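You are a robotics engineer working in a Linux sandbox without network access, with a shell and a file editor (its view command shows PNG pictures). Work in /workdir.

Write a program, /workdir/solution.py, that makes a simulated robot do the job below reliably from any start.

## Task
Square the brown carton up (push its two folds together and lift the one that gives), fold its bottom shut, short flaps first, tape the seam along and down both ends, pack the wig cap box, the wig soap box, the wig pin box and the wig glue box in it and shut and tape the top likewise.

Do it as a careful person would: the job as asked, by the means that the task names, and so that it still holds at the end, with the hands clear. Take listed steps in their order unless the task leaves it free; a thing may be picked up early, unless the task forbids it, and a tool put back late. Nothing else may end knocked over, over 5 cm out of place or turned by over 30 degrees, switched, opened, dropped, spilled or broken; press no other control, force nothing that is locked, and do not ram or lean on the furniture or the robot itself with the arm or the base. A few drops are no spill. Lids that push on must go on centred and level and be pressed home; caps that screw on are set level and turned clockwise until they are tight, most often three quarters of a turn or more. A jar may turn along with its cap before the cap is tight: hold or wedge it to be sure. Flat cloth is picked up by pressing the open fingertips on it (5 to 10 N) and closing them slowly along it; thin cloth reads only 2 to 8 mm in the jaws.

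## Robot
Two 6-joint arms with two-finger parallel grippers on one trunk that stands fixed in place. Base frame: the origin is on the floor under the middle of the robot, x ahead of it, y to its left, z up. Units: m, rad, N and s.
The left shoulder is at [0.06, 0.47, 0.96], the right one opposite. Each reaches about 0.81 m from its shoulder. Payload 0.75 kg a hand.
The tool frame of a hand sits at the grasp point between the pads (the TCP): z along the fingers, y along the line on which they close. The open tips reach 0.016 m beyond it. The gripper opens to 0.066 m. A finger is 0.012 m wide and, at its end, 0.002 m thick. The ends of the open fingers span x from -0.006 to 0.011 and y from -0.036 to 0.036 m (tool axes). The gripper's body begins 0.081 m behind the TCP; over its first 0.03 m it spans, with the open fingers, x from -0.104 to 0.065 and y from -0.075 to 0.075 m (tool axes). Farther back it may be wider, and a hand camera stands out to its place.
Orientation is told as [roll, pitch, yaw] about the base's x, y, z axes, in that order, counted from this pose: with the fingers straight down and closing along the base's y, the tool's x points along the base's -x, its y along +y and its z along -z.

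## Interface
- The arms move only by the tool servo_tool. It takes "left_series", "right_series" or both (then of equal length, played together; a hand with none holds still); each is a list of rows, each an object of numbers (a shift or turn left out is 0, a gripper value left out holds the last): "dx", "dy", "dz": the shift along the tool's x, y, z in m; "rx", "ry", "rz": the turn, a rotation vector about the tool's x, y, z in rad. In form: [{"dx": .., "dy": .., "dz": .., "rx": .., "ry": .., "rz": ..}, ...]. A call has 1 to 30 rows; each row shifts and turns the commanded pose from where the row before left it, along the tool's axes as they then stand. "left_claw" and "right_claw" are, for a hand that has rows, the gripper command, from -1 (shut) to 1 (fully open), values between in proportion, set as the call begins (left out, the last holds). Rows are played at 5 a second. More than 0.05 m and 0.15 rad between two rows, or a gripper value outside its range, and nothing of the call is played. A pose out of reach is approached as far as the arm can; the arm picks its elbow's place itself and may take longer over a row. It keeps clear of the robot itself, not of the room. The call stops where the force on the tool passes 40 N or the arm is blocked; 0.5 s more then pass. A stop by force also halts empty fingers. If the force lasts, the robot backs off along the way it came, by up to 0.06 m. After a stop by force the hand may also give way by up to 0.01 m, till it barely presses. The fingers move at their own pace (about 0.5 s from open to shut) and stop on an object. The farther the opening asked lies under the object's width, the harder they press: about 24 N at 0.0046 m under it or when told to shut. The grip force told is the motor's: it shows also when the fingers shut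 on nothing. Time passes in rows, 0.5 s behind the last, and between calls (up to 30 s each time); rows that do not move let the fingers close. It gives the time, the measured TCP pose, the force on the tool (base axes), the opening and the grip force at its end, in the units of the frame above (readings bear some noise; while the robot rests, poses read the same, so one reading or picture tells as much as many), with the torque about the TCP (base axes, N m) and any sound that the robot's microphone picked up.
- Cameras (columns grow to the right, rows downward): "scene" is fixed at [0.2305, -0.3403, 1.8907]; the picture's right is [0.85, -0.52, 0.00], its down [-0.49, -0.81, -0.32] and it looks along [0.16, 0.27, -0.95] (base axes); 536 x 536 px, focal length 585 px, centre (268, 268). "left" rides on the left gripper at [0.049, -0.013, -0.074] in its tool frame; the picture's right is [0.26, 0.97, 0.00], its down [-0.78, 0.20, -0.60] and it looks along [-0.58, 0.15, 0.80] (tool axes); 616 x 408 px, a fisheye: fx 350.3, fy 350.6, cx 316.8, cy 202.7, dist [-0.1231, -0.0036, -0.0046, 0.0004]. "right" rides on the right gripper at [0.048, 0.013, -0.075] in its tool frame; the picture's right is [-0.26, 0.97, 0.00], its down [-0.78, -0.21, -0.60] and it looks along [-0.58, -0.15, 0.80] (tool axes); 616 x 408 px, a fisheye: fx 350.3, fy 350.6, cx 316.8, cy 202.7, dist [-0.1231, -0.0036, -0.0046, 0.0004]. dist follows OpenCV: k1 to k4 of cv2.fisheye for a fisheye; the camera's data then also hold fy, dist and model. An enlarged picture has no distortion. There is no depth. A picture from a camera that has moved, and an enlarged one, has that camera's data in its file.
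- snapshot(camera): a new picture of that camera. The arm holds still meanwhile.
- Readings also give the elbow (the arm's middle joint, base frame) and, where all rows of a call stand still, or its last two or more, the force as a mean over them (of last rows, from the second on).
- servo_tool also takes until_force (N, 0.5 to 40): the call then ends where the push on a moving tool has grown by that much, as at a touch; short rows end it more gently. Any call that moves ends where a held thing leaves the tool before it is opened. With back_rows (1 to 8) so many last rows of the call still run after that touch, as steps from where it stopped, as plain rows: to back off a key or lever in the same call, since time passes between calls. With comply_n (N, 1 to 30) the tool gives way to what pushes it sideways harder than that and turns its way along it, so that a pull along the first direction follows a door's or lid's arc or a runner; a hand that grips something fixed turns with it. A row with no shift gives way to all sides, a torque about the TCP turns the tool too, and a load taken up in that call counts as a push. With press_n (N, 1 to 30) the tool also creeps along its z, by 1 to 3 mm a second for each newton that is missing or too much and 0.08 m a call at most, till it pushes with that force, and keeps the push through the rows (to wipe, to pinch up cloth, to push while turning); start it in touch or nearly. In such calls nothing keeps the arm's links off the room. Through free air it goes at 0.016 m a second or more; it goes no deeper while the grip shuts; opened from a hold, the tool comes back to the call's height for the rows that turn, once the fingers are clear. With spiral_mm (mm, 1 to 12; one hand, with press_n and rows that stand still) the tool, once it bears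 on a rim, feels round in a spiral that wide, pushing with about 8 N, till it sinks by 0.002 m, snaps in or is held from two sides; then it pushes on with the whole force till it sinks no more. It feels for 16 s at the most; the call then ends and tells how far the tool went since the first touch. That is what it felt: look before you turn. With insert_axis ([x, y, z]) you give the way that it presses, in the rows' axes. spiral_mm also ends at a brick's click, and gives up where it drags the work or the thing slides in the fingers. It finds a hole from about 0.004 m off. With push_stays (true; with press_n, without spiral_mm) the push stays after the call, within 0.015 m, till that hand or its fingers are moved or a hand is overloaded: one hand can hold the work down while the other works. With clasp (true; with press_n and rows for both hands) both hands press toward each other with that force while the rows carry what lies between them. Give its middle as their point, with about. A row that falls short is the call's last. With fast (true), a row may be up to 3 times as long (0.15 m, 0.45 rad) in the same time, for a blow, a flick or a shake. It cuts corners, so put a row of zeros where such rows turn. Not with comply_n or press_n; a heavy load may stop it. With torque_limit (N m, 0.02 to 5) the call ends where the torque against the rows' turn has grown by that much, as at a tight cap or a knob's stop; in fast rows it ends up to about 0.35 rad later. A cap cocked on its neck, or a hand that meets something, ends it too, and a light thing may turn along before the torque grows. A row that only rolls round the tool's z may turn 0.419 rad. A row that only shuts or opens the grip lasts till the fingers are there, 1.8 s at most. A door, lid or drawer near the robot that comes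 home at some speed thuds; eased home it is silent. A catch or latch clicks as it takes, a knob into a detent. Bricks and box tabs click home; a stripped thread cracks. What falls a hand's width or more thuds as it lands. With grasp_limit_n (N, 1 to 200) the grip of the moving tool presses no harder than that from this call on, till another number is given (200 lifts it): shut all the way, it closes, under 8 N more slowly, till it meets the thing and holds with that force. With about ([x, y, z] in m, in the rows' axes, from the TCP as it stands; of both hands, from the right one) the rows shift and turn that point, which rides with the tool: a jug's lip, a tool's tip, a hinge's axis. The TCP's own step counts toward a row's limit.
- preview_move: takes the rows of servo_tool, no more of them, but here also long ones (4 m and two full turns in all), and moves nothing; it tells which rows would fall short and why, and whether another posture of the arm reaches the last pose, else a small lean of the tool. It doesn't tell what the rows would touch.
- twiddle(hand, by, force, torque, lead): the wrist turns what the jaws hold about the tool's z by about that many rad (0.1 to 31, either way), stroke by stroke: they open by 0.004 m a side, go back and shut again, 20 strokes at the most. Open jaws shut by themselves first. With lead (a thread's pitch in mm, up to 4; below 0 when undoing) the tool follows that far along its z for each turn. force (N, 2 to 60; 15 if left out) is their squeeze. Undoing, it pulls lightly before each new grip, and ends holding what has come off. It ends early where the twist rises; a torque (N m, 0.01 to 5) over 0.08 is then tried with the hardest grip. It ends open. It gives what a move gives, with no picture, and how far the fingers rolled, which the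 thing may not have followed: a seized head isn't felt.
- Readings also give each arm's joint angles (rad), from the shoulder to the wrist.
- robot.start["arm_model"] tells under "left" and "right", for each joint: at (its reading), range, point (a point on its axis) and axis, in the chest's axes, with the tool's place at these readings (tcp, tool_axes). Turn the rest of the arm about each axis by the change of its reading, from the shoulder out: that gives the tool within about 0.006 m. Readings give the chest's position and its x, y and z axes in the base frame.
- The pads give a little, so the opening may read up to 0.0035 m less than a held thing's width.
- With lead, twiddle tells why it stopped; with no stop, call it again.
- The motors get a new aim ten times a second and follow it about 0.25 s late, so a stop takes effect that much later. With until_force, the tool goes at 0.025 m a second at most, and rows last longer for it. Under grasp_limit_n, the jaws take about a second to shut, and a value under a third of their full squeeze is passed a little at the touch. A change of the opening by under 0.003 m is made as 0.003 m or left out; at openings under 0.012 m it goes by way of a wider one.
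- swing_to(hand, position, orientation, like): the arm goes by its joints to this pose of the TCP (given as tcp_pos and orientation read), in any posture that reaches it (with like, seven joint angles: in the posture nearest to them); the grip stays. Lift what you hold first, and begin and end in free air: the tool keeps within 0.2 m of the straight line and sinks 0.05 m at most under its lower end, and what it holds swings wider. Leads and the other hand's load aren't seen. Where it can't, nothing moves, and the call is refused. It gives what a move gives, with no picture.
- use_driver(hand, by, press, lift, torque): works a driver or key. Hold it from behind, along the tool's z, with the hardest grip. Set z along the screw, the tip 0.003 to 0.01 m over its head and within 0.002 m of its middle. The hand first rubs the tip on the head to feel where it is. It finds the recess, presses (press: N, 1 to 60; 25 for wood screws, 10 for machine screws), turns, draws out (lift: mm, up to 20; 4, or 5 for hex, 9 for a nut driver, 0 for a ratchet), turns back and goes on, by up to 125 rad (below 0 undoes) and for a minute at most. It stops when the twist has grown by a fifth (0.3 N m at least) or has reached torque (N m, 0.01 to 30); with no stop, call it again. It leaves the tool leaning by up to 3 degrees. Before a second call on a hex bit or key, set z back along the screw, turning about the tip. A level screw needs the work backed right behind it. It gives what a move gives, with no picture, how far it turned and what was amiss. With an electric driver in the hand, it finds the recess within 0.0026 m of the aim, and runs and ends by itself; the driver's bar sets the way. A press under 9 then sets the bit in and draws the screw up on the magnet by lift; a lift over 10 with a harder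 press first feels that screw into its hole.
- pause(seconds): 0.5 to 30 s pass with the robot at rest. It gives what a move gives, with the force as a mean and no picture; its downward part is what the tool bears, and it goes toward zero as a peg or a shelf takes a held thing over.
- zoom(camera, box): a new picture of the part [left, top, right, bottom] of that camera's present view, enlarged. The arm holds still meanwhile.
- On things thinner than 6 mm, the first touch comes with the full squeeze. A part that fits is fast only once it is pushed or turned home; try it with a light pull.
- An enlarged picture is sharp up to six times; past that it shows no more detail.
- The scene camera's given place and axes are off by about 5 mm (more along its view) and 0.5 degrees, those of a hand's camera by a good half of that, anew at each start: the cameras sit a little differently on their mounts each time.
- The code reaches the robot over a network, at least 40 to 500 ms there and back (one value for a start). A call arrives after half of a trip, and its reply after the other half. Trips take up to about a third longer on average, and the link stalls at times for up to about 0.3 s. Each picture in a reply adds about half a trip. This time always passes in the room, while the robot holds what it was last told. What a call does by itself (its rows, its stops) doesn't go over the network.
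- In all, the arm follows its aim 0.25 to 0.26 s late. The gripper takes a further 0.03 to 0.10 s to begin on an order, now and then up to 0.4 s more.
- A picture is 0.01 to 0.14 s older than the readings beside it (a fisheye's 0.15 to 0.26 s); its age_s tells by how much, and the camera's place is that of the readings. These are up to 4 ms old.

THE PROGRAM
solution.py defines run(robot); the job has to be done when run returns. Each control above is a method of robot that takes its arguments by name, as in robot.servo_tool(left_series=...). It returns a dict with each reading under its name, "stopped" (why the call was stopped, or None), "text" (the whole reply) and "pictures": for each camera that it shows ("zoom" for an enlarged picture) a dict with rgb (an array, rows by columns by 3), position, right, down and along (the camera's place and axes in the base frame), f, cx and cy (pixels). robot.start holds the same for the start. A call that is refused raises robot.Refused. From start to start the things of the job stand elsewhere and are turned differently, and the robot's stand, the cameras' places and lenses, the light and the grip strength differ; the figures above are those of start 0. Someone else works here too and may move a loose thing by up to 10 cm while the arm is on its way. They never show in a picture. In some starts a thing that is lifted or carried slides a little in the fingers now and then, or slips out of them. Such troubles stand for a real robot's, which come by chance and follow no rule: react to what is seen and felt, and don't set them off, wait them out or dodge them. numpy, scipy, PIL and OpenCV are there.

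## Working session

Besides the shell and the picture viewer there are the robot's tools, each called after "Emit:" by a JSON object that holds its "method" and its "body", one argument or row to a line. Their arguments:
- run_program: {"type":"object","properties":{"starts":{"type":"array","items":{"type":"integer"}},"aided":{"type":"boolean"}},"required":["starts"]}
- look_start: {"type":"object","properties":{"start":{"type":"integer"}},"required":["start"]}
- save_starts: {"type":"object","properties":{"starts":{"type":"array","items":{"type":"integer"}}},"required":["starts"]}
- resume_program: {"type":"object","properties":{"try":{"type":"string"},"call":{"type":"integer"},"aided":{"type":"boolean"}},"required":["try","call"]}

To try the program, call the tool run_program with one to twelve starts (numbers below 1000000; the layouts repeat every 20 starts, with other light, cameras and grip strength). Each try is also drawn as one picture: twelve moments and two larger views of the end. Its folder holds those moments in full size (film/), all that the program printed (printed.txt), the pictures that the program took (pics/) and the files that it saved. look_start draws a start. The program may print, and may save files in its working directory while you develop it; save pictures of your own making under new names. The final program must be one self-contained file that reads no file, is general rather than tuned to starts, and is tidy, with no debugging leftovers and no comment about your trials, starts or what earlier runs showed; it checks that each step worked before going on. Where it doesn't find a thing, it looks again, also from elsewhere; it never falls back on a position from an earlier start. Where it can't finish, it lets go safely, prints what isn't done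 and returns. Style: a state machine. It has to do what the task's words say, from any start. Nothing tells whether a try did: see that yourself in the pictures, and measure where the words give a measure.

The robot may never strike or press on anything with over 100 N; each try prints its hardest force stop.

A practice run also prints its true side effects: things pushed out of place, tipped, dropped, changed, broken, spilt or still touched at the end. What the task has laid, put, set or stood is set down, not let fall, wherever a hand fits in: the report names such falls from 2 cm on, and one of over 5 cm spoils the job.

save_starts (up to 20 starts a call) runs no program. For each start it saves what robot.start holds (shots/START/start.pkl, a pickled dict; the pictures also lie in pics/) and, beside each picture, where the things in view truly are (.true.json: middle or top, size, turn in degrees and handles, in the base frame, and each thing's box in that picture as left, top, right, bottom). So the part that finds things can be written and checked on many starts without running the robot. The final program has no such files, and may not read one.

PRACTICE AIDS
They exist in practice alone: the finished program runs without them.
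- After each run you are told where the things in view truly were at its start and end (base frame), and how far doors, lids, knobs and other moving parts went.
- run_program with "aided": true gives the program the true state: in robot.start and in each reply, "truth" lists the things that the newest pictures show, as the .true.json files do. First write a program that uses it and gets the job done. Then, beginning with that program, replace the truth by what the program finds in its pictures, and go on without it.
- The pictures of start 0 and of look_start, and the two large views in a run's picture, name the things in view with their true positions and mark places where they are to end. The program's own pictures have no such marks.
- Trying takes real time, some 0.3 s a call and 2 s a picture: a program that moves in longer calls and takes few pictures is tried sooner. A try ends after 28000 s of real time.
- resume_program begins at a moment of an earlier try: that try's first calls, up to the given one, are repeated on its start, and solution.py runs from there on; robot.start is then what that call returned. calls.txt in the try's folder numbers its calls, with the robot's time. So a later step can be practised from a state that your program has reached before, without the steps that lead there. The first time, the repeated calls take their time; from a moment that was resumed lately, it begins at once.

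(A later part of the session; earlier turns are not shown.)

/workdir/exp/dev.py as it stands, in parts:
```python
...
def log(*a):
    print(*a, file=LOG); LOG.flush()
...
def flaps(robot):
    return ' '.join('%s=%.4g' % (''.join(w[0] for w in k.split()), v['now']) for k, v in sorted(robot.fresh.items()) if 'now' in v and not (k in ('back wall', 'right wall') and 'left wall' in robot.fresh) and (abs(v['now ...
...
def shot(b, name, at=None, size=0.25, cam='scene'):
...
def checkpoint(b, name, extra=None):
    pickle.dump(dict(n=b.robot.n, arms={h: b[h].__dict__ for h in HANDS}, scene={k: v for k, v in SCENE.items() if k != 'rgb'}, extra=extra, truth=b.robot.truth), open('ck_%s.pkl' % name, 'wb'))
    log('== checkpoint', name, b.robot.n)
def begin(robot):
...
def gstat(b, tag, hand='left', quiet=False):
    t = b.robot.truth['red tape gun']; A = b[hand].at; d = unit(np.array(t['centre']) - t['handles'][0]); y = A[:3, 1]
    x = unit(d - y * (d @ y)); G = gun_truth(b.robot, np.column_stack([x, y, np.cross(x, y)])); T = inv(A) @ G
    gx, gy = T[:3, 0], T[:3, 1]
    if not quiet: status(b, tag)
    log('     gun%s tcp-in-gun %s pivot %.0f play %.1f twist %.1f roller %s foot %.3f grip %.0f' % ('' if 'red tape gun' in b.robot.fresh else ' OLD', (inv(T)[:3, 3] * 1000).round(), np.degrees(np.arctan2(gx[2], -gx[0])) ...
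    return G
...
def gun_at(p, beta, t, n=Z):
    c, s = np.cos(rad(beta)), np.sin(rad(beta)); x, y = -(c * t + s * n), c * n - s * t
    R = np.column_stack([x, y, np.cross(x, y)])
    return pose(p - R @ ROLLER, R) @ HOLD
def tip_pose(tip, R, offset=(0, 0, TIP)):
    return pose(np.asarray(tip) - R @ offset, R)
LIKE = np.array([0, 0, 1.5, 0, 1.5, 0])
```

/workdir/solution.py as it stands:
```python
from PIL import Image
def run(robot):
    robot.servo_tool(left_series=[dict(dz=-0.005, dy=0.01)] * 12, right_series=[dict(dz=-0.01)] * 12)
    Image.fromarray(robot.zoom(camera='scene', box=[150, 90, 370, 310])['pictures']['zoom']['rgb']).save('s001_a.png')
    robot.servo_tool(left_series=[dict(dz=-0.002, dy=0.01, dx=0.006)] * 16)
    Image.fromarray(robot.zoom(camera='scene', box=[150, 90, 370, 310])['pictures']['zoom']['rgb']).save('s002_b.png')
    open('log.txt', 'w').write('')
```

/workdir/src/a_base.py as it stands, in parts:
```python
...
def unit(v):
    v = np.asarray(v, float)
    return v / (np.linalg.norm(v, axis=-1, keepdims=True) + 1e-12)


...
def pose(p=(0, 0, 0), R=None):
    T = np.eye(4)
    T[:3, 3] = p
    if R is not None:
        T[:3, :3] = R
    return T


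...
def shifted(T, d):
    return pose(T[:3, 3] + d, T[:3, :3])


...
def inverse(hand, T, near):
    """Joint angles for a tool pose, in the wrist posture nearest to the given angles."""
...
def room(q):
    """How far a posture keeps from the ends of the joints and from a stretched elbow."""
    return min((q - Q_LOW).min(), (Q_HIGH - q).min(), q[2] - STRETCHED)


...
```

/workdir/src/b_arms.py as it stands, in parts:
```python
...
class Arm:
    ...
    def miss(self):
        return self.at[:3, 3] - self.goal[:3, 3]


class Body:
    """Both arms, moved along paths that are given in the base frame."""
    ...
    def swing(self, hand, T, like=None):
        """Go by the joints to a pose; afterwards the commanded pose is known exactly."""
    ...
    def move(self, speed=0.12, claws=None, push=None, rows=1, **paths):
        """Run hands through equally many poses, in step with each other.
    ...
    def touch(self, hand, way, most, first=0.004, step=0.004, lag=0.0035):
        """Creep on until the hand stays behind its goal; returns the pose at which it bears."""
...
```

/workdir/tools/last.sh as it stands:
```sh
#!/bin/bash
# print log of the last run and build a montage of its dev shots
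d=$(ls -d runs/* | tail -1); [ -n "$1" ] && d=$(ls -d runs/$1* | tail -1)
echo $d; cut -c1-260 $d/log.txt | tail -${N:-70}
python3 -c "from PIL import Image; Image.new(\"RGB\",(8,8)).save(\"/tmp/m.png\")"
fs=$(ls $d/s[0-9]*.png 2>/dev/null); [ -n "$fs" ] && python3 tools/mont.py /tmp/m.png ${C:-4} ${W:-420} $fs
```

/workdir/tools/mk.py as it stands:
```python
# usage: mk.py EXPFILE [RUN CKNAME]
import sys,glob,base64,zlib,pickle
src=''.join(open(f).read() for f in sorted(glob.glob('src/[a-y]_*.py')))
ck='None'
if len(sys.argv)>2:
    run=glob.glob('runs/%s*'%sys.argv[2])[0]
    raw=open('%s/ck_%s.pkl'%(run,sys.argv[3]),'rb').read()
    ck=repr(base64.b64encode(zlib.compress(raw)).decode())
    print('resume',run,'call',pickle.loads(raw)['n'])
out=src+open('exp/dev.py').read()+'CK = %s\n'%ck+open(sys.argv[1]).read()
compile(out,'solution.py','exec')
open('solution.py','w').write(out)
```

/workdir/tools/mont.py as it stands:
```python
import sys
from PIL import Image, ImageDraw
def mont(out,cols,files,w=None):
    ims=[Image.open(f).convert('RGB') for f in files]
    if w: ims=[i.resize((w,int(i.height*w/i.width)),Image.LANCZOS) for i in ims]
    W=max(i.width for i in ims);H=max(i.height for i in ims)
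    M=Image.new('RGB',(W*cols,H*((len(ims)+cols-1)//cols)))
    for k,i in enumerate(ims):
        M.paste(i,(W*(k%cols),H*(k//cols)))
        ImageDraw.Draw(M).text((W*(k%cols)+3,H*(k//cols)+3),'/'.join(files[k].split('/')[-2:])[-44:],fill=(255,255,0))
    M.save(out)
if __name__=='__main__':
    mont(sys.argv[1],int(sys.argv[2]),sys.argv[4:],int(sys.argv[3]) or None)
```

Emit:
{"method": "resume_program", "body": {
  "try": "016_start0",
  "call": 55
}}

```text
start 0: the program ran to its end; ended at 69 s after 4 calls; force stops 0; side effects: pc gun is still touched; picture: runs/018_start0/film.png
truly, at the start (base frame, m): wig cap box middle [0.391, -0.276, 0.761], turned -79.0 degrees; brown carton inside top [0.455, 0.165, 0.818], turned -90.0 degrees; wig soap box middle [0.475, -0.256, 0.76], turned -78.0 degrees; wig pin box middle [0.555, -0.238, 0.758], turned -76.0 degrees; wig glue box middle [0.625, -0.222, 0.759], turned -75.0 degrees; brown carton front bottom flap middle [0.411, 0.165, 0.742], turned to 0.0 degrees (shut 90.0, open 0.0); brown carton left bottom flap middle [0.415, 0.2, 0.748], turned to 0.0 degrees (shut 90.0, open 0.0); brown carton back bottom flap middle [0.411, 0.015, 0.751], turned to 0.0 degrees (shut 90.0, open 0.0); brown carton left wall middle [0.5, 0.2, 0.748], turned to 2.0 degrees (shut 90.0, open 0.0); brown carton back wall middle [0.5, 0.015, 0.751], turned to 178.0 degrees (shut 90.0, open 0.0); brown carton right wall middle [0.5, -0.02, 0.744], turned to 2.0 degrees (shut 90.0, open 0.0); brown carton left top flap middle [0.585, 0.2, 0.748], turned to 0.0 degrees (shut 90.0, open 0.0); brown carton front top flap middle [0.589, 0.165, 0.742], turned to 0.0 degrees (shut 90.0, open 0.0); brown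 carton back top flap middle [0.589, 0.015, 0.751], turned to 0.0 degrees (shut 90.0, open 0.0); red tape gun middle [0.501, 0.411, 0.773], turned 3.0 degrees; packing tray middle [0.505, 0.411, 0.745], turned -87.0 degrees
truly, at the end (base frame, m): brown carton middle [0.494, 0.132, 0.742], turned -91.0 degrees; wig cap box middle [0.391, -0.276, 0.761], turned -79.0 degrees; brown carton inside top [0.449, 0.133, 0.818], turned -91.0 degrees; wig soap box middle [0.475, -0.256, 0.76], turned -78.0 degrees; wig pin box middle [0.555, -0.238, 0.758], turned -76.0 degrees; wig glue box middle [0.625, -0.222, 0.759], turned -75.0 degrees; brown carton right wall middle [0.492, -0.053, 0.744], turned to 2.0 degrees (shut 90.0, open 0.0); brown carton back wall middle [0.493, -0.018, 0.751], turned to 178.0 degrees (shut 90.0, open 0.0); brown carton right bottom flap middle [0.407, -0.052, 0.744], turned to 0.0 degrees (shut 90.0, open 0.0); brown carton right top flap middle [0.577, -0.054, 0.744], turned to 0.0 degrees (shut 90.0, open 0.0); red tape gun middle [0.549, 0.317, 0.993], turned -63.0 degrees; brown carton back bottom flap middle [0.404, -0.017, 0.751], turned to 0.0 degrees (shut 90.0, open 0.0); brown carton back top flap middle [0.581, -0.018, 0.751], turned to 0.0 degrees (shut 90.0, open 0.0); order tray middle [0.508, -0.249, 0.745], turned -77.0 degrees; brown carton front bottom flap middle [0.405, 0.133, 0.742], turned to 0.0 degrees (shut 90.0, open 0.0); brown carton front top flap middle [0.583, 0.131, 0.742], turned to 0.0 degrees (shut 90.0, open 0.0)
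truly, parts that move: brown carton front bottom flap turns from 90 (shut) to 0 (open) degrees: 0 at the start, 0 to 0 on the way, 0 at the end; brown carton left bottom flap turns from 90 (shut) to 0 (open) degrees: 0 at the start, 0 to 0 on the way, 0 at the end; brown carton back bottom flap turns from 90 (shut) to 0 (open) degrees: 0 at the start, 0 to 0 on the way, 0 at the end; brown carton left wall turns from 90 (shut) to 0 (open) degrees: 2 at the start, 2 to 2 on the way, 2 at the end; brown carton back wall turns from 90 (shut) to 0 (open) degrees: 178 at the start, 178 to 178 on the way, 178 at the end; brown carton right wall turns from 90 (shut) to 0 (open) degrees: 2 at the start, 2 to 2 on the way, 2 at the end; brown carton left top flap turns from 90 (shut) to 0 (open) degrees: 0 at the start, 0 to 0 on the way, 0 at the end; brown carton front top flap turns from 90 (shut) to 0 (open) degrees: 0 at the start, 0 to 0 on the way, 0 at the end
```

```bash
cd /workdir; C=2 W=536 tools/last.sh
```

```text
runs/018_start0
```

View /tmp/m.png

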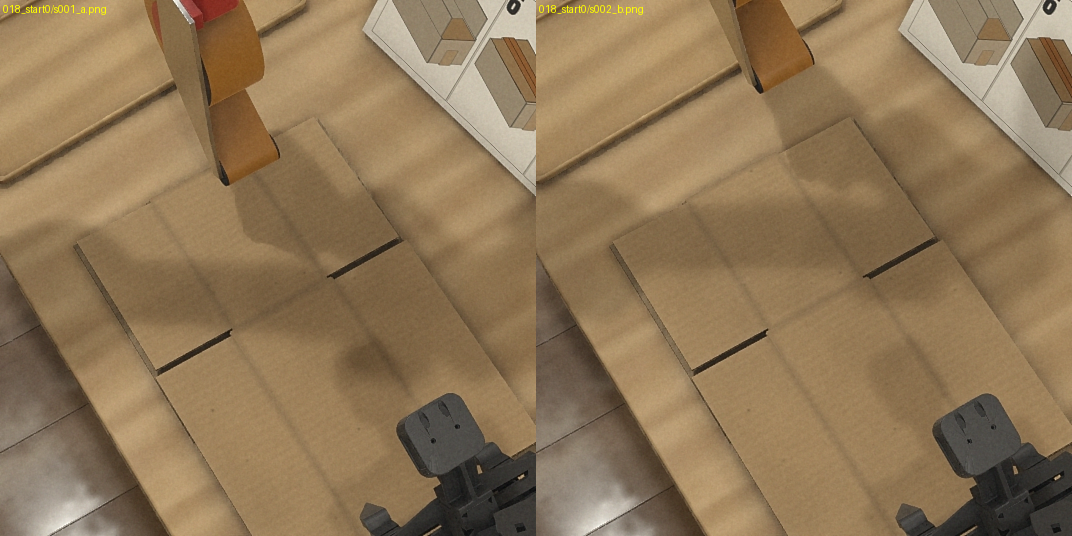

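```bash
cd /workdir
cat > exp/g4.py <<'E'
def run(robot):
    b, _ = begin(robot); robot = b.robot
    t = -X; o = np.array([0.51, 0.203, 0])
    Rr = lambda y, z, e=60: tip_pose([0.49, y, z], aim([0, np.cos(rad(e)), -np.sin(rad(e))], -X))
    P = lambda s, z, beta: gun_at(o + s * t + z * Z, beta, t)
    def look(tag, s):
        shot(b, tag, o + s * t + 0.78 * Z, 0.11); robot.snapshot(camera='scene'); gstat(b, tag)
    b.move(left=P(0, 0.82, 70), right=Rr(0.03, 0.80)); robot.snapshot(camera='scene')
    b.move(0.05, right=Rr(0.03, 0.757)); b.move(rows=3, right=b['right'].goal, push=dict(right=-7 * Z))
    for beta, F in ((70, 4), (70, 14), (45, 8)):
        b.move(0.06, left=P(0, 0.81, beta))
        b.move(0.04, left=P(0, 0.767, beta)); b.move(rows=4, left=b['left'].goal, push=dict(left=-F * Z)); gstat(b, 'F %g' % F)
        for s in (0.02, 0.05, 0.09):
            b.move(0.03, left=P(s, 0.767, beta)); gstat(b, 's %g' % s)
        b.move(0.03, left=P(0.11, 0.79, beta), push=dict(left=0 * Z)); look('lifted', 0.06)
E
python3 tools/mk.py exp/g4.py 014 hang
```

```text
resume runs/014_start0 call 19
```

Emit:
{"method": "resume_program", "body": {
  "try": "014_start0",
  "call": 19,
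  "aided": true
}}

```text
start 0: the program ran to its end; ended at 73 s after 31 calls; force stops 0; side effects: pc gun is still touched; carton back is still touched; picture: runs/019_start0/film.png
truly, at the start (base frame, m): wig cap box middle [0.391, -0.276, 0.761], turned -79.0 degrees; brown carton inside top [0.455, 0.165, 0.818], turned -90.0 degrees; wig soap box middle [0.475, -0.256, 0.76], turned -78.0 degrees; wig pin box middle [0.555, -0.238, 0.758], turned -76.0 degrees; wig glue box middle [0.625, -0.222, 0.759], turned -75.0 degrees; brown carton front bottom flap middle [0.411, 0.165, 0.742], turned to 0.0 degrees (shut 90.0, open 0.0); brown carton left bottom flap middle [0.415, 0.2, 0.748], turned to 0.0 degrees (shut 90.0, open 0.0); brown carton back bottom flap middle [0.411, 0.015, 0.751], turned to 0.0 degrees (shut 90.0, open 0.0); brown carton left wall middle [0.5, 0.2, 0.748], turned to 2.0 degrees (shut 90.0, open 0.0); brown carton back wall middle [0.5, 0.015, 0.751], turned to 178.0 degrees (shut 90.0, open 0.0); brown carton right wall middle [0.5, -0.02, 0.744], turned to 2.0 degrees (shut 90.0, open 0.0); brown carton left top flap middle [0.585, 0.2, 0.748], turned to 0.0 degrees (shut 90.0, open 0.0); brown carton front top flap middle [0.589, 0.165, 0.742], turned to 0.0 degrees (shut 90.0, open 0.0); brown carton back top flap middle [0.589, 0.015, 0.751], turned to 0.0 degrees (shut 90.0, open 0.0); red tape gun middle [0.501, 0.411, 0.773], turned 3.0 degrees; packing tray middle [0.505, 0.411, 0.745], turned -87.0 degrees
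truly, at the end (base frame, m): brown carton middle [0.503, 0.17, 0.746], turned -90.0 degrees; wig cap box middle [0.391, -0.276, 0.761], turned -79.0 degrees; brown carton inside top [0.458, 0.167, 0.822], turned -90.0 degrees; wig soap box middle [0.475, -0.256, 0.76], turned -78.0 degrees; wig pin box middle [0.555, -0.238, 0.758], turned -76.0 degrees; wig glue box middle [0.625, -0.222, 0.759], turned -75.0 degrees; brown carton back wall middle [0.504, 0.02, 0.749], turned to 178.0 degrees (shut 90.0, open 0.0); brown carton back bottom flap middle [0.415, 0.019, 0.749], turned to 0.0 degrees (shut 90.0, open 0.0); brown carton back top flap middle [0.592, 0.021, 0.749], turned to 0.0 degrees (shut 90.0, open 0.0); red tape gun middle [0.332, 0.217, 0.911], turned 2.0 degrees; brown carton front bottom flap middle [0.414, 0.17, 0.746], turned to -0.0 degrees (shut 90.0, open 0.0); brown carton front top flap middle [0.591, 0.171, 0.746], turned to -0.0 degrees (shut 90.0, open 0.0); brown carton left wall middle [0.502, 0.205, 0.753], turned to 2.0 degrees (shut 90.0, open 0.0); brown carton left bottom flap middle [0.418, 0.205, 0.753], turned to 0.4 degrees (shut 90.0, open 0.0); brown carton left top flap middle [0.587, 0.205, 0.753], turned to 0.0 degrees (shut 90.0, open 0.0); order tray middle [0.508, -0.249, 0.745], turned -77.0 degrees
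truly, parts that move: brown carton front bottom flap turns from 90 (shut) to 0 (open) degrees: 0 at the start, -0.1 to 0.1 on the way, -0 at the end; brown carton left bottom flap turns from 90 (shut) to 0 (open) degrees: 0 at the start, 0 to 0.5 on the way, 0.4 at the end; brown carton back bottom flap turns from 90 (shut) to 0 (open) degrees: 0 at the start, 0 to 0 on the way, 0 at the end; brown carton left wall turns from 90 (shut) to 0 (open) degrees: 2 at the start, 2 to 2 on the way, 2 at the end; brown carton back wall turns from 90 (shut) to 0 (open) degrees: 178 at the start, 178 to 178 on the way, 178 at the end; brown carton right wall turns from 90 (shut) to 0 (open) degrees: 2 at the start, 2 to 2 on the way, 2 at the end; brown carton left top flap turns from 90 (shut) to 0 (open) degrees: 0 at the start, 0 to 0 on the way, 0 at the end; brown carton front top flap turns from 90 (shut) to 0 (open) degrees: 0 at the start, 0 to 0 on the way, -0 at the end
```

```bash
cd /workdir; C=3 W=500 tools/last.sh | sed 's/ R [0-9].*//'
```

```text
runs/019_start0
[26 t38] F 4 L 458,211,1010 m 2,-1,0 F 5,-3,17 w22
     gun tcp-in-gun [-108.  -17.   -3.] pivot 86 play -3.7 twist 2.9 roller [497. 188. 763.] foot 0.746 grip 24
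[27 t40] s 0.02 L 439,213,1010 m 2,1,-1 F 14,-10,7 w22
     gun tcp-in-gun [-108.  -17.   -2.] pivot 86 play -3.2 twist 2.2 roller [479. 191. 763.] foot 0.746 grip 24
[28 t42] s 0.05 L 409,212,1010 m 3,0,-1 F 13,-11,8 w22
     gun tcp-in-gun [-108.  -16.   -3.] pivot 87 play -2.6 twist 3.9 roller [452. 190. 762.] foot 0.746 grip 23
[29 t44] s 0.09 L 370,212,1010 m 3,0,-1 F 10,-9,4 w22
     gun tcp-in-gun [-108.  -16.   -2.] pivot 87 play -2.6 twist 1.8 roller [412. 194. 762.] foot 0.746 grip 24
[32 t46] lifted L 346,212,1028 m 0,0,-6 F 2,0,-13 w22
     gun tcp-in-gun [-107.  -16.   -2.] pivot 86 play -3.7 twist 2.0 roller [379. 194. 780.] foot 0.764 grip 24
[35 t52] F 14 L 459,213,1010 m 3,1,-1 F -9,5,27 w22
     gun tcp-in-gun [-108.  -16.   -3.] pivot 86 play -3.2 twist 2.3 roller [499. 190. 763.] foot 0.746 grip 24
[36 t54] s 0.02 L 438,211,1004 m 1,-1,-7 F 9,-7,19 w23
     gun tcp-in-gun [-106.  -15.   -3.] pivot 86 play 2.9 twist 3.0 roller [499. 190. 762.] foot 0.745 grip 24
[37 t55] s 0.05 L 411,214,1003 m 4,1,-8 F 12,-8,15 w23
     gun tcp-in-gun [-106.  -14.   -3.] pivot 87 play 4.3 twist 2.1 roller [479. 196. 763.] foot 0.745 grip 24
[38 t58] s 0.09 L 370,212,1003 m 4,0,-8 F 10,-7,12 w23
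     gun tcp-in-gun [-106.  -14.   -3.] pivot 87 play 4.4 twist 1.7 roller [438. 199. 762.] foot 0.745 grip 24
[41 t59] lifted L 347,211,1027 m 0,-1,-7 F 3,-2,-13 w22
     gun tcp-in-gun [-107.  -16.   -3.] pivot 87 play -3.5 twist 2.2 roller [381. 198. 779.] foot 0.764 grip 23
[44 t66] F 8 L 358,212,956 m -1,0,-9 F 0,-1,10 w23
     gun tcp-in-gun [-110.  -16.    3.] pivot 90 play 3.4 twist 4.4 roller [521. 215. 762.] foot 0.744 grip 24
[45 t67] s 0.02 L 338,212,954 m -1,0,-12 F 8,-10,-4 w23
     gun tcp-in-gun [-109.  -16.    4.] pivot 90 play 4.4 twist 4.0 roller [502. 216. 761.] foot 0.744 grip 24
[46 t69] s 0.05 L 306,213,954 m -2,1,-11 F 7,-12,-4 w23
     gun tcp-in-gun [-110.  -17.    4.] pivot 90 play 4.2 twist 4.0 roller [471. 217. 761.] foot 0.744 grip 24
[47 t71] s 0.09 L 266,213,953 m -2,1,-12 F 5,-13,-4 w23
     gun tcp-in-gun [-109.  -16.    3.] pivot 90 play 4.5 twist 2.8 roller [432. 218. 762.] foot 0.744 grip 24
[50 t73] lifted L 247,212,983 m -1,0,-6 F 1,-2,-14 w22
     gun tcp-in-gun [-110.  -18.    3.] pivot 90 play -3.3 twist 2.7 roller [387. 214. 771.] foot 0.753 grip 24
```

View /tmp/m.png

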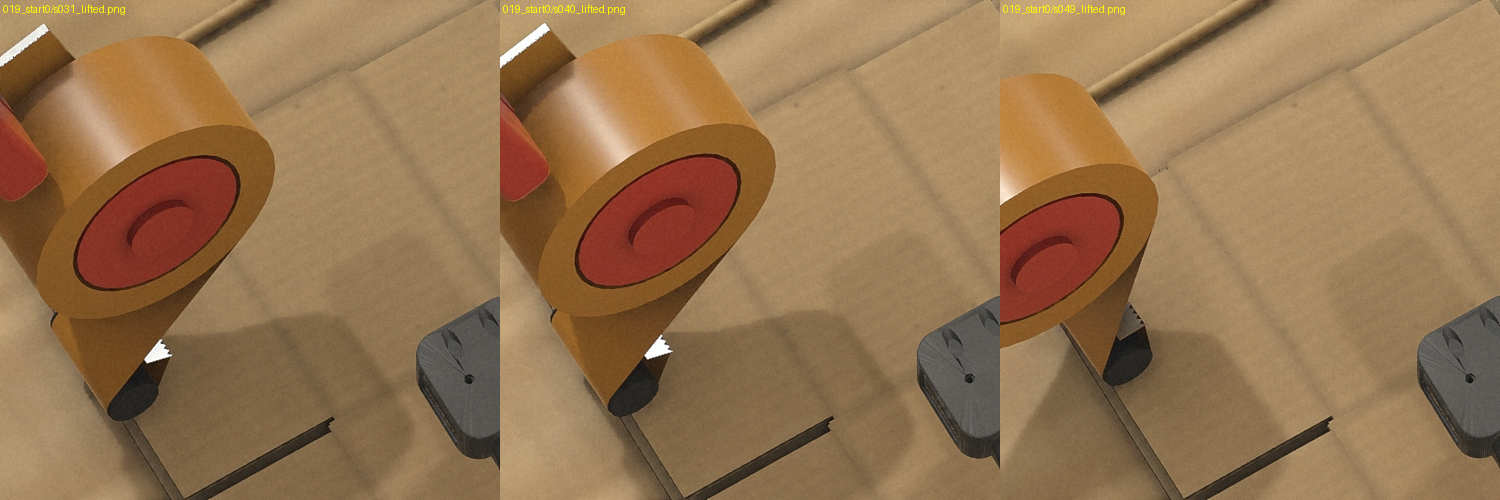

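```bash
cd /workdir
cat > src/c_carton.py <<'E'


# ---------------------------------------------------------------- the carton

LENGTH, WIDTH, HEIGHT, FLAP, CARD = 0.22, 0.15, 0.101, 0.076, 0.0035
WALLS = ("front", "left", "back", "right")
ENDS = {"bottom": -1.0, "top": 1.0}
FLAPS = [(wall, end) for end in ENDS for wall in WALLS]


class Carton:
    """Pose and shape. Its x runs along the seams, its y from front to back wall, its z from bottom to top."""

    def __init__(self, T, corner=np.pi / 2, flaps=None):
        self.T, self.corner = T, corner
        self.flaps = np.zeros(8) if flaps is None else np.array(flaps, float)

    def panels(self):
        """By name: a frame at the middle (x along the hinge, z out of the carton) and the half sizes."""
        slant = np.array([-np.cos(self.corner), np.sin(self.corner), 0])
        found = {}
        for wall, along, middle, size, half in (("front", X, -slant * WIDTH / 2, LENGTH, HEIGHT / 2),
                                                ("left", slant, X * LENGTH / 2, WIDTH, HEIGHT / 2 - CARD),
                                                ("back", -X, slant * WIDTH / 2, LENGTH, HEIGHT / 2),
                                                ("right", -slant, -X * LENGTH / 2, WIDTH, HEIGHT / 2 - CARD)):
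            out = np.cross(along, Z)
            middle = middle + out * CARD / 2
            found[wall] = self.T @ pose(middle, np.column_stack([along, Z, out])), np.array([size / 2, half, CARD / 2])
            for end, s in ENDS.items():
                angle = self.flaps[FLAPS.index((wall, end))]
                reach = s * Z * np.cos(angle) - out * np.sin(angle)
                axes = np.column_stack([s * along, reach, np.cross(s * along, reach)])
                found[wall, end] = (self.T @ pose(middle + s * half * Z + reach * FLAP / 2, axes),
                                    np.array([size / 2 - 0.001, FLAP / 2, CARD / 2]))
        return found
E
cat >> exp/dev.py <<'E'
LAST = [None]
def carton_truth(robot, guess=None):
    F = robot.fresh; flaps = np.zeros(8); corner = None
    for i, (w, e) in enumerate(FLAPS):
        t = robot.truth.get('%s %s flap' % (w, e))
        if t: flaps[i] = rad(t['now'])
    for src in (robot.truth, F):
        for k in ('back wall', 'right wall', 'left wall'):
            if k in src: corner = rad(180 - src[k]['now'] if k == 'back wall' else src[k]['now'])
    guess = guess if guess is not None else LAST[0].T if LAST[0] is not None else pose([0.45, 0.1, 0.75], np.column_stack([Y, Z, X]))
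    def make(v): return Carton(pose(guess[:3, 3] + v[:3], rot(v[3:]) @ guess[:3, :3]), corner, flaps)
    def f(v):
        c = make(v); r = [v * 1e-4]
        for k, (T, half) in c.panels().items():
            name = 'brown carton' if k == 'front' else k + ' wall' if isinstance(k, str) else '%s %s flap' % k
            if name in F:
                r.append(T[:3, 3] - F[name]['centre'])
                if 'pivot' in F[name] and not isinstance(k, str): r.append(T[:3, 3] - T[:3, 1] * FLAP / 2 - F[name]['pivot'])
        return np.concatenate(r)
    s = least_squares(f, np.zeros(6)); c = make(s.x); c.err = np.abs(s.fun).max(); LAST[0] = c
    return c
def cstat(b, tag='', quiet=False):
    c = carton_truth(b.robot); I = lambda v: ','.join('%d' % round(x) for x in v); R = c.T[:3, :3]
    if not quiet:
        r = b.robot; log('[%d t%.0f] %s' % (r.n, r.t, tag), ' '.join('%s %s m %s F %s w%.0f' % (h[0].upper(), I(b[h].at[:3, 3] * 1000), I(b[h].miss() * 1000), I(b[h].force), b[h].width * 1000) for h in HANDS if b[h].goal is not None))
    log('     carton %s ex az%.0f el%.0f ez %s corner %.1f bottom %s top %s (err %.0f n%d)' % (I(c.T[:3, 3] * 1000), np.degrees(np.arctan2(R[1, 0], R[0, 0])), np.degrees(np.arcsin(R[2, 0])), I(R[:, 2] * 100), np.degrees(c.corner), I(np.degrees(c.flaps[:4])), I(np.degrees(c.flaps[4:])), c.err * 1000, sum('flap' in k or 'wall' in k for k in b.robot.fresh)))
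    return c
E
cat > exp/e4.py <<'E'
def run(robot):
    b, _ = begin(robot); robot = b.robot
    c = np.array(robot.truth['back wall']['centre']) + [0, 0.15, 0]; c[2] = TABLE
    cstat(b)
    L = lambda dy, z, e: tip_pose(c + [0, 0.11 + dy, z], aim([0, -np.cos(rad(e)), -np.sin(rad(e))], X), (0.006, 0, TIP))
    Rr = lambda dy, z, e: tip_pose(c + [0, -0.26 + dy, z], aim([0, np.cos(rad(e)), -np.sin(rad(e))], -X), (0.006, 0, TIP))
    eL, eR, h = 63, 60, 0.002
    b.swing('left', L(0.03, 0.15, 70), LIKE)
    b.swing('right', Rr(-0.02, 0.15, 60), LIKE)
    b.move(left=[L(0.025, 0.03, eL), L(0.022, 0.009, eL)], right=[Rr(-0.025, 0.03, eR), Rr(-0.022, 0.009, eR)], claws=dict(left=0.045, right=0.045))
    zl = b.touch('left', -Z, 0.03, 0.008)[2, 3] - L(0, 0, eL)[2, 3]
    zr = b.touch('right', -Z, 0.03, 0.008)[2, 3] - Rr(0, 0, eR)[2, 3]
    b.move(0.03, left=L(0.022, zl + 0.0005, eL), right=Rr(-0.022, zr + h, eR))
    b.move(0.03, left=L(0.003, zl, eL), right=Rr(-0.003, zr + h, eR)); robot.snapshot(camera='scene'); cstat(b, 'contact')
    yl, yr = 0.003 + b['left'].miss()[1], -0.003 + b['right'].miss()[1]
    log(zl, zr, yl, yr)
    for hnd in HANDS: b[hnd].goal = shifted(b[hnd].goal, Y * b[hnd].miss()[1]); b[hnd].q = inverse(hnd, b[hnd].goal, b[hnd].q); b[hnd].lead[:] = 0
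    b.move(rows=4, left=b['left'].goal, right=b['right'].goal, push=dict(left=-22 * Y, right=22 * Y))
    for a, F, el, er, below, up in ((9, 22, 63, 60, 0.005, 0), (20, 16, 63, 58, 0.006, 0), (30, 12, 62, 54, 0.009, 0), (45, 9, 58, 48, 0.014, 0.002), (60, 7, 50, 42, 0.018, 0.008), (75, 6, 42, 38, 0.02, 0.014), (90, 6, 35, 35, 0.02, 0.018)):
        t = rad(a); d = 0.15 * (1 - np.cos(t)); u = unit([0, 0.37 - d, -0.15 * np.sin(t)]); s = min(0.8 * d, 0.075)
        b.move(0.03, left=L(yl * (1 - a / 90) + 0.0035 * a / 90 - s - up / np.tan(t), zl + up, el), right=Rr(yr * (1 - a / 90) - 0.0035 * a / 90 + d - s + (below - 0.005) * np.cos(t), zr + h + 0.15 * np.sin(t) - below, er), push=dict(left=-F * Y, right=F * u)); cstat(b, 'a %d' % a)
    shot(b, 's', c - 0.07 * Y, 0.25); robot.snapshot(camera='scene')
    checkpoint(b, 'a90', (c, zl, zr))
    l0, r0 = b['left'].goal, b['right'].goal
    over = lambda a: shifted(l0, rot(X, rad(a)) @ [0, 0.22, 0] - [0, 0.22, 0])
    for a in (10, 20, 30, 35, 20, 10, 0):
        b.move(0.04, left=over(a), right=r0, push=dict(left=-7 * Y, right=7 * Y)); cstat(b, 'over %d' % a)
        if a == 35: shot(b, 's', c - 0.07 * Y, 0.25); robot.snapshot(camera='scene')
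    b.move(0.05, left=shifted(l0, 0.02 * Y + 0.02 * Z), right=shifted(r0, -0.06 * Y), push=dict(left=0 * Y, right=0 * Y)); cstat(b, 'released')
    b.move(left=shifted(l0, 0.06 * Y + 0.15 * Z), right=shifted(r0, -0.08 * Y + 0.05 * Z))
    shot(b, 's', c - 0.07 * Y, 0.25); robot.snapshot(camera='scene')
    robot.pause(seconds=5); cstat(b)
    checkpoint(b, 'square', (c, zl, zr))
E
python3 tools/mk.py exp/e4.py
```

```text
(no output)
```

Emit:
{"method": "run_program", "body": {
  "starts": [0],
  "aided": true
}}

```text
start 0: the program ran to its end; ended at 49 s after 34 calls; force stops 0; side effects: none; picture: runs/020_start0/film.png
truly, at the start (base frame, m): wig cap box middle [0.391, -0.276, 0.761], turned -79.0 degrees; brown carton inside top [0.455, 0.165, 0.818], turned -90.0 degrees; wig soap box middle [0.475, -0.256, 0.76], turned -78.0 degrees; wig pin box middle [0.555, -0.238, 0.758], turned -76.0 degrees; wig glue box middle [0.625, -0.222, 0.759], turned -75.0 degrees; brown carton front bottom flap middle [0.411, 0.165, 0.742], turned to 0.0 degrees (shut 90.0, open 0.0); brown carton left bottom flap middle [0.415, 0.2, 0.748], turned to 0.0 degrees (shut 90.0, open 0.0); brown carton back bottom flap middle [0.411, 0.015, 0.751], turned to 0.0 degrees (shut 90.0, open 0.0); brown carton left wall middle [0.5, 0.2, 0.748], turned to 2.0 degrees (shut 90.0, open 0.0); brown carton back wall middle [0.5, 0.015, 0.751], turned to 178.0 degrees (shut 90.0, open 0.0); brown carton right wall middle [0.5, -0.02, 0.744], turned to 2.0 degrees (shut 90.0, open 0.0); brown carton left top flap middle [0.585, 0.2, 0.748], turned to 0.0 degrees (shut 90.0, open 0.0); brown carton front top flap middle [0.589, 0.165, 0.742], turned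 to 0.0 degrees (shut 90.0, open 0.0); brown carton back top flap middle [0.589, 0.015, 0.751], turned to 0.0 degrees (shut 90.0, open 0.0); red tape gun middle [0.501, 0.411, 0.773], turned 3.0 degrees; packing tray middle [0.505, 0.411, 0.745], turned -87.0 degrees
truly, at the end (base frame, m): wig cap box middle [0.391, -0.276, 0.761], turned -79.0 degrees; brown carton inside top [0.447, 0.188, 0.818], turned -96.0 degrees; wig soap box middle [0.475, -0.256, 0.76], turned -78.0 degrees; wig pin box middle [0.555, -0.238, 0.758], turned -76.0 degrees; wig glue box middle [0.625, -0.222, 0.759], turned -75.0 degrees; brown carton left wall middle [0.496, 0.218, 0.748], turned to 2.0 degrees (shut 90.0, open 0.0); brown carton left top flap middle [0.58, 0.208, 0.748], turned to -0.0 degrees (shut 90.0, open 0.0); red tape gun middle [0.501, 0.411, 0.773], turned 3.0 degrees; brown carton left bottom flap middle [0.411, 0.227, 0.748], turned to 0.0 degrees (shut 90.0, open 0.0); brown carton right wall middle [0.472, -0.001, 0.744], turned to 2.0 degrees (shut 90.0, open 0.0); brown carton right top flap middle [0.556, -0.011, 0.744], turned to -0.0 degrees (shut 90.0, open 0.0); brown carton front top flap middle [0.58, 0.173, 0.742], turned to 0.0 degrees (shut 90.0, open 0.0); packing tray middle [0.505, 0.411, 0.745], turned -87.0 degrees; brown carton front bottom flap middle [0.404, 0.192, 0.742], turned to 0.0 degrees (shut 90.0, open 0.0); brown carton back wall middle [0.475, 0.034, 0.751], turned to 178.0 degrees (shut 90.0, open 0.0); order tray middle [0.508, -0.249, 0.745], turned -77.0 degrees
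truly, parts that move: brown carton front bottom flap turns from 90 (shut) to 0 (open) degrees: 0 at the start, 0 to 0 on the way, 0 at the end; brown carton left bottom flap turns from 90 (shut) to 0 (open) degrees: 0 at the start, 0 to 0 on the way, 0 at the end; brown carton back bottom flap turns from 90 (shut) to 0 (open) degrees: 0 at the start, 0 to 0 on the way, 0 at the end; brown carton left wall turns from 90 (shut) to 0 (open) degrees: 2 at the start, 2 to 2 on the way, 2 at the end; brown carton back wall turns from 90 (shut) to 0 (open) degrees: 178 at the start, 178 to 178 on the way, 178 at the end; brown carton right wall turns from 90 (shut) to 0 (open) degrees: 2 at the start, 2 to 2 on the way, 2 at the end; brown carton left top flap turns from 90 (shut) to 0 (open) degrees: 0 at the start, 0 to 0 on the way, -0 at the end; brown carton front top flap turns from 90 (shut) to 0 (open) degrees: 0 at the start, 0 to 0 on the way, 0 at the end
```

```bash
cd /workdir; C=3 W=500 tools/last.sh
```

```text
runs/020_start0
[0 t0]  
     carton 500,90,746 ex az90 el-0 ez 100,0,0 corner 2.0 bottom 0,0,0,0 top 0,0,0,0 (err 1 n9)
[10 t13] contact L 501,283,756 m 1,3,2 F -17,8,10 w45 R 501,-106,763 m 1,-5,-2 F -18,-14,5 w45
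     carton 500,91,746 ex az90 el-0 ez 100,1,0 corner 2.0 bottom 0,0,0,0 top 0,0,0,0 (err 1 n8)
-0.0021800473854314273 0.005843593539468839 0.006482191149294045 -0.008296152422704203
[12 t16] a 9 L 491,245,766 m -9,-36,12 F -12,4,2 w45 R 476,-68,795 m -24,38,12 F 6,4,-10 w45
     carton 482,128,746 ex az86 el-0 ez 100,-7,0 corner 2.0 bottom 0,0,0,0 top 0,0,0,0 (err 1 n9)
[13 t18] a 20 L 492,246,764 m -8,-30,9 F -14,4,8 w45 R 481,-77,813 m -19,26,3 F 11,9,-8 w45
     carton 482,128,746 ex az86 el-0 ez 100,-7,0 corner 2.0 bottom 0,0,0,0 top 0,0,0,0 (err 1 n9)
[14 t19] a 30 L 495,244,764 m -5,-22,9 F -17,4,10 w44 R 487,-80,830 m -13,19,0 F 18,12,-8 w45
     carton 484,128,746 ex az85 el-0 ez 100,-8,0 corner 2.0 bottom 0,0,0,0 top 0,0,0,0 (err 1 n9)
[15 t21] a 45 L 498,232,763 m -2,-14,7 F -13,7,9 w45 R 491,-79,852 m -9,13,-4 F 18,12,-7 w45
     carton 485,117,746 ex az84 el-0 ez 100,-10,0 corner 2.0 bottom 0,0,0,0 top 0,0,0,0 (err 1 n9)
[16 t23] a 60 L 496,210,765 m -4,-11,3 F -14,4,7 w45 R 491,-78,869 m -9,9,-6 F 18,12,-7 w45
     carton 484,108,746 ex az84 el-0 ez 99,-11,0 corner 2.0 bottom 0,0,0,0 top 0,0,0,0 (err 1 n9)
[17 t24] a 75 L 497,199,770 m -3,-9,3 F -3,0,5 w45 R 490,-61,879 m -10,7,-9 F -15,-9,3 w45
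     carton 484,108,746 ex az84 el-0 ez 99,-11,0 corner 2.0 bottom 0,0,0,0 top 0,0,0,0 (err 1 n9)
[18 t26] a 90 L 496,204,772 m -5,-9,2 F 2,-1,5 w45 R 491,-28,880 m -9,5,-12 F -15,-11,4 w45
     carton 484,108,746 ex az84 el-0 ez 99,-11,0 corner 2.0 bottom 0,0,0,0 top 0,0,0,0 (err 1 n9)
== checkpoint a90 20
[21 t28] over 10 L 495,199,810 m -5,-11,1 F 15,-4,-10 w45 R 491,-23,885 m -9,10,-7 F -11,-7,0 w45
     carton 484,108,746 ex az84 el0 ez 99,-11,0 corner 2.0 bottom 0,0,0,0 top 0,0,0,0 (err 1 n10)
[22 t30] over 20 L 495,189,848 m -5,-11,2 F 1,0,-8 w45 R 491,-22,886 m -9,11,-6 F -9,-7,-1 w45
     carton 484,108,746 ex az84 el0 ez 99,-11,0 corner 2.0 bottom 0,0,0,0 top 0,0,0,0 (err 1 n10)
[23 t32] over 30 L 494,173,882 m -6,-10,2 F -1,0,-9 w45 R 491,-22,886 m -9,11,-6 F -7,-4,0 w45
     carton 484,108,746 ex az84 el0 ez 99,-11,0 corner 2.0 bottom 0,0,0,0 top 0,0,0,0 (err 1 n10)
[24 t33] over 35 L 495,163,899 m -5,-11,3 F -2,1,-10 w45 R 491,-22,886 m -9,12,-6 F -6,-4,0 w45
     carton 484,108,746 ex az84 el0 ez 99,-11,0 corner 2.0 bottom 0,0,0,0 top 0,0,0,0 (err 1 n10)
[27 t36] over 20 L 494,189,846 m -6,-11,1 F 3,-2,6 w45 R 491,-22,887 m -9,12,-5 F -5,-4,0 w45
     carton 484,108,746 ex az84 el0 ez 99,-11,0 corner 2.0 bottom 0,0,0,0 top 0,0,0,0 (err 1 n10)
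[28 t37] over 10 L 496,200,810 m -5,-10,2 F 4,-1,5 w45 R 491,-21,887 m -9,12,-5 F -4,-3,0 w45
     carton 484,108,746 ex az84 el0 ez 99,-11,0 corner 2.0 bottom 0,0,0,0 top 0,0,0,0 (err 1 n10)
[29 t39] over 0 L 495,203,771 m -5,-10,1 F -13,4,8 w45 R 491,-21,887 m -9,12,-5 F -4,-3,0 w45
     carton 484,108,746 ex az84 el0 ez 99,-11,0 corner 2.0 bottom 0,0,0,0 top 0,0,0,0 (err 1 n10)
[30 t41] released L 499,234,789 m -1,0,-1 F 15,-4,-12 w45 R 500,-92,891 m 0,1,-1 F 18,10,-6 w45
     carton 484,108,746 ex az84 el0 ez 99,-11,0 corner 2.0 bottom 0,0,0,0 top 0,0,0,0 (err 1 n9)
[34 t49]  L 498,275,919 m -2,2,-1 F 0,-1,-10 w45 R 500,-113,943 m 0,0,1 F 7,4,-7 w45
     carton 484,108,746 ex az84 el0 ez 99,-11,0 corner 2.0 bottom 0,0,0,0 top 0,0,0,0 (err 1 n8)
== checkpoint square 34
```

View /tmp/m.png

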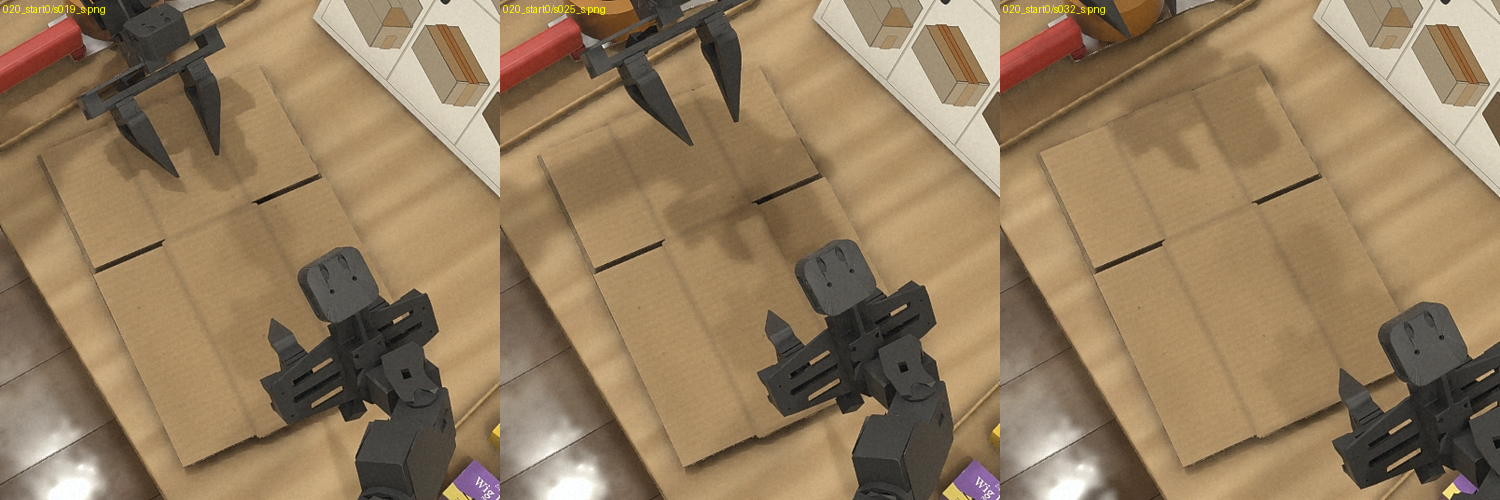

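```bash
cd /workdir
cat > exp/e5.py <<'E'
def run(robot):
    b, _ = begin(robot); robot = b.robot
    k = cstat(b, quiet=True)
    def hand(side, p, e, t):
        along = -side * t * np.cos(rad(e)) - Z * np.sin(rad(e))
        return tip_pose(p, aim(along, t))
    c = k.T[:3, 3].copy(); c[2] = TABLE; t = Y
    b.swing('left', hand(1, c + 0.21 * t + 0.15 * Z, 70, t), LIKE)
    b.swing('right', hand(-1, c - 0.2 * t + 0.15 * Z, 70, t), LIKE)
    robot.snapshot(camera='scene')
    home = c.copy()
    for eL, eR, h, F in ((68, 80, 0.002, 20), (68, 60, 0.002, 20), (68, 60, 0.007, 20), (76, 80, 0.002, 20), (62, 80, 0.002, 20), (68, 80, 0.002, 14), (68, 70, 0.005, 14)):
        k = carton_truth(robot); c = k.T[:3, 3].copy(); c[2] = TABLE; t = unit(k.T[:3, 0] * [1, 1, 0])
        L = lambda dy, z: hand(1, c + (0.185 + dy) * t + z * Z, eL, t)
        Rr = lambda dy, z: hand(-1, c + (-0.185 + dy) * t + z * Z, eR, t)
        b.move(left=[L(0.02, 0.03), L(0.018, 0.012)], right=[Rr(-0.02, 0.03), Rr(-0.018, 0.012)], claws=dict(left=0, right=0), push=dict(left=0 * Z, right=0 * Z))
        zl = b.touch('left', -Z, 0.03, 0.008)[2, 3] - L(0, 0)[2, 3]
        zr = b.touch('right', -Z, 0.03, 0.008)[2, 3] - Rr(0, 0)[2, 3]
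        b.move(0.03, left=L(0.018, zl), right=Rr(-0.018, zr + h))
        b.move(0.03, left=L(-0.004, zl), right=Rr(0.004, zr + h))
        yl, yr = -0.004 + b['left'].miss() @ t, 0.004 + b['right'].miss() @ t
        log('eL %d eR %d h %g F %d: zl %.1f zr %.1f yl %.1f yr %.1f' % (eL, eR, h, F, zl * 1e3, zr * 1e3, yl * 1e3, yr * 1e3))
        for hnd in HANDS: b[hnd].goal = shifted(b[hnd].goal, t * (b[hnd].miss() @ t)); b[hnd].q = inverse(hnd, b[hnd].goal, b[hnd].q); b[hnd].lead[:] = 0
        try:
            b.move(rows=4, left=b['left'].goal, right=b['right'].goal, push=dict(left=-F * t - 2 * Z, right=F * t)); cstat(b, 'pressed')
            b.move(0.02, left=b['left'].goal, right=Rr(yr + 0.001, zr + h + 0.025)); cstat(b, 'lifted')
            b.move(0.03, left=b['left'].goal, right=Rr(yr, zr + h + 0.005), push=dict(left=-5 * t, right=5 * t))
        except Trouble as e: log(e)
        b.move(0.05, left=L(0.02, 0.02), right=Rr(-0.02, 0.02), push=dict(left=0 * Z, right=0 * Z))
E
python3 tools/mk.py exp/e5.py
```

```text
(no output)
```

Emit:
{"method": "run_program", "body": {
  "starts": [0],
  "aided": true
}}

```text
start 0: the program crashed; ended at 61 s after 50 calls; force stops 1, the hardest at 40 N; side effects: pc tool tray is still touched; picture: runs/021_start0/film.png
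truly, at the start (base frame, m): wig cap box middle [0.391, -0.276, 0.761], turned -79.0 degrees; brown carton inside top [0.455, 0.165, 0.818], turned -90.0 degrees; wig soap box middle [0.475, -0.256, 0.76], turned -78.0 degrees; wig pin box middle [0.555, -0.238, 0.758], turned -76.0 degrees; wig glue box middle [0.625, -0.222, 0.759], turned -75.0 degrees; brown carton front bottom flap middle [0.411, 0.165, 0.742], turned to 0.0 degrees (shut 90.0, open 0.0); brown carton left bottom flap middle [0.415, 0.2, 0.748], turned to 0.0 degrees (shut 90.0, open 0.0); brown carton back bottom flap middle [0.411, 0.015, 0.751], turned to 0.0 degrees (shut 90.0, open 0.0); brown carton left wall middle [0.5, 0.2, 0.748], turned to 2.0 degrees (shut 90.0, open 0.0); brown carton back wall middle [0.5, 0.015, 0.751], turned to 178.0 degrees (shut 90.0, open 0.0); brown carton right wall middle [0.5, -0.02, 0.744], turned to 2.0 degrees (shut 90.0, open 0.0); brown carton left top flap middle [0.585, 0.2, 0.748], turned to 0.0 degrees (shut 90.0, open 0.0); brown carton front top flap middle [0.589, 0.165, 0.742], turned to 0.0 degrees (shut 90.0, open 0.0); brown carton back top flap middle [0.589, 0.015, 0.751], turned to 0.0 degrees (shut 90.0, open 0.0); red tape gun middle [0.501, 0.411, 0.773], turned 3.0 degrees; packing tray middle [0.505, 0.411, 0.745], turned -87.0 degrees
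truly, at the end (base frame, m): wig cap box middle [0.391, -0.276, 0.761], turned -79.0 degrees; brown carton inside top [0.442, 0.28, 0.819], turned -96.0 degrees; wig soap box middle [0.475, -0.256, 0.76], turned -78.0 degrees; wig pin box middle [0.555, -0.238, 0.758], turned -76.0 degrees; wig glue box middle [0.625, -0.222, 0.759], turned -75.0 degrees; packing tray middle [0.504, 0.459, 0.745], turned -96.0 degrees; brown carton right wall middle [0.467, 0.091, 0.744], turned to 2.0 degrees (shut 90.0, open 0.0); brown carton left wall middle [0.49, 0.31, 0.748], turned to 2.0 degrees (shut 90.0, open 0.0); red tape gun middle [0.499, 0.484, 0.773], turned -4.0 degrees; brown carton right bottom flap middle [0.382, 0.1, 0.744], turned to 0.1 degrees (shut 90.0, open 0.0); brown carton back wall middle [0.47, 0.126, 0.751], turned to 178.0 degrees (shut 90.0, open 0.0); brown carton left top flap middle [0.574, 0.302, 0.748], turned to 0.2 degrees (shut 90.0, open 0.0); brown carton left bottom flap middle [0.405, 0.319, 0.748], turned to 0.3 degrees (shut 90.0, open 0.0); brown carton back bottom flap middle [0.382, 0.135, 0.751], turned to 0.3 degrees (shut 90.0, open 0.0); brown carton back top flap middle [0.559, 0.117, 0.751], turned to 0.2 degrees (shut 90.0, open 0.0); brown carton front top flap middle [0.574, 0.266, 0.742], turned to 0.0 degrees (shut 90.0, open 0.0)
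truly, parts that move: brown carton front bottom flap turns from 90 (shut) to 0 (open) degrees: 0 at the start, 0 to 0 on the way, -0 at the end; brown carton left bottom flap turns from 90 (shut) to 0 (open) degrees: 0 at the start, 0 to 0.3 on the way, 0.3 at the end; brown carton back bottom flap turns from 90 (shut) to 0 (open) degrees: 0 at the start, 0 to 0.3 on the way, 0.3 at the end; brown carton left wall turns from 90 (shut) to 0 (open) degrees: 2 at the start, 2 to 2 on the way, 2 at the end; brown carton back wall turns from 90 (shut) to 0 (open) degrees: 178 at the start, 178 to 178 on the way, 178 at the end; brown carton right wall turns from 90 (shut) to 0 (open) degrees: 2 at the start, 2 to 2 on the way, 2 at the end; brown carton left top flap turns from 90 (shut) to 0 (open) degrees: 0 at the start, 0 to 0.2 on the way, 0.2 at the end; brown carton front top flap turns from 90 (shut) to 0 (open) degrees: 0 at the start, 0 to 0 on the way, 0 at the end
Traceback (most recent call last):
  File "solution.py", line 476, in run
    b.move(0.03, left=L(-0.004, zl), right=Rr(0.004, zr + h))
    ~~~~~~^^^^^^^^^^^^^^^^^^^^^^^^^^^^^^^^^^^^^^^^^^^^^^^^^^^
  File "solution.py", line 276, in move
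    self.play(commands, claws or {})
    ~~~~~~~~~^^^^^^^^^^^^^^^^^^^^^^^
  File "solution.py", line 244, in play
    raise Trouble("the move was stopped: %s" % self.reply["stopped"])
<run_path>.Trouble: the move was stopped: stopped in row 4 (right hand): the force on the tool passed its limit at 40 N (the readings are from after the stop); the commanded pose is now the measured one
```

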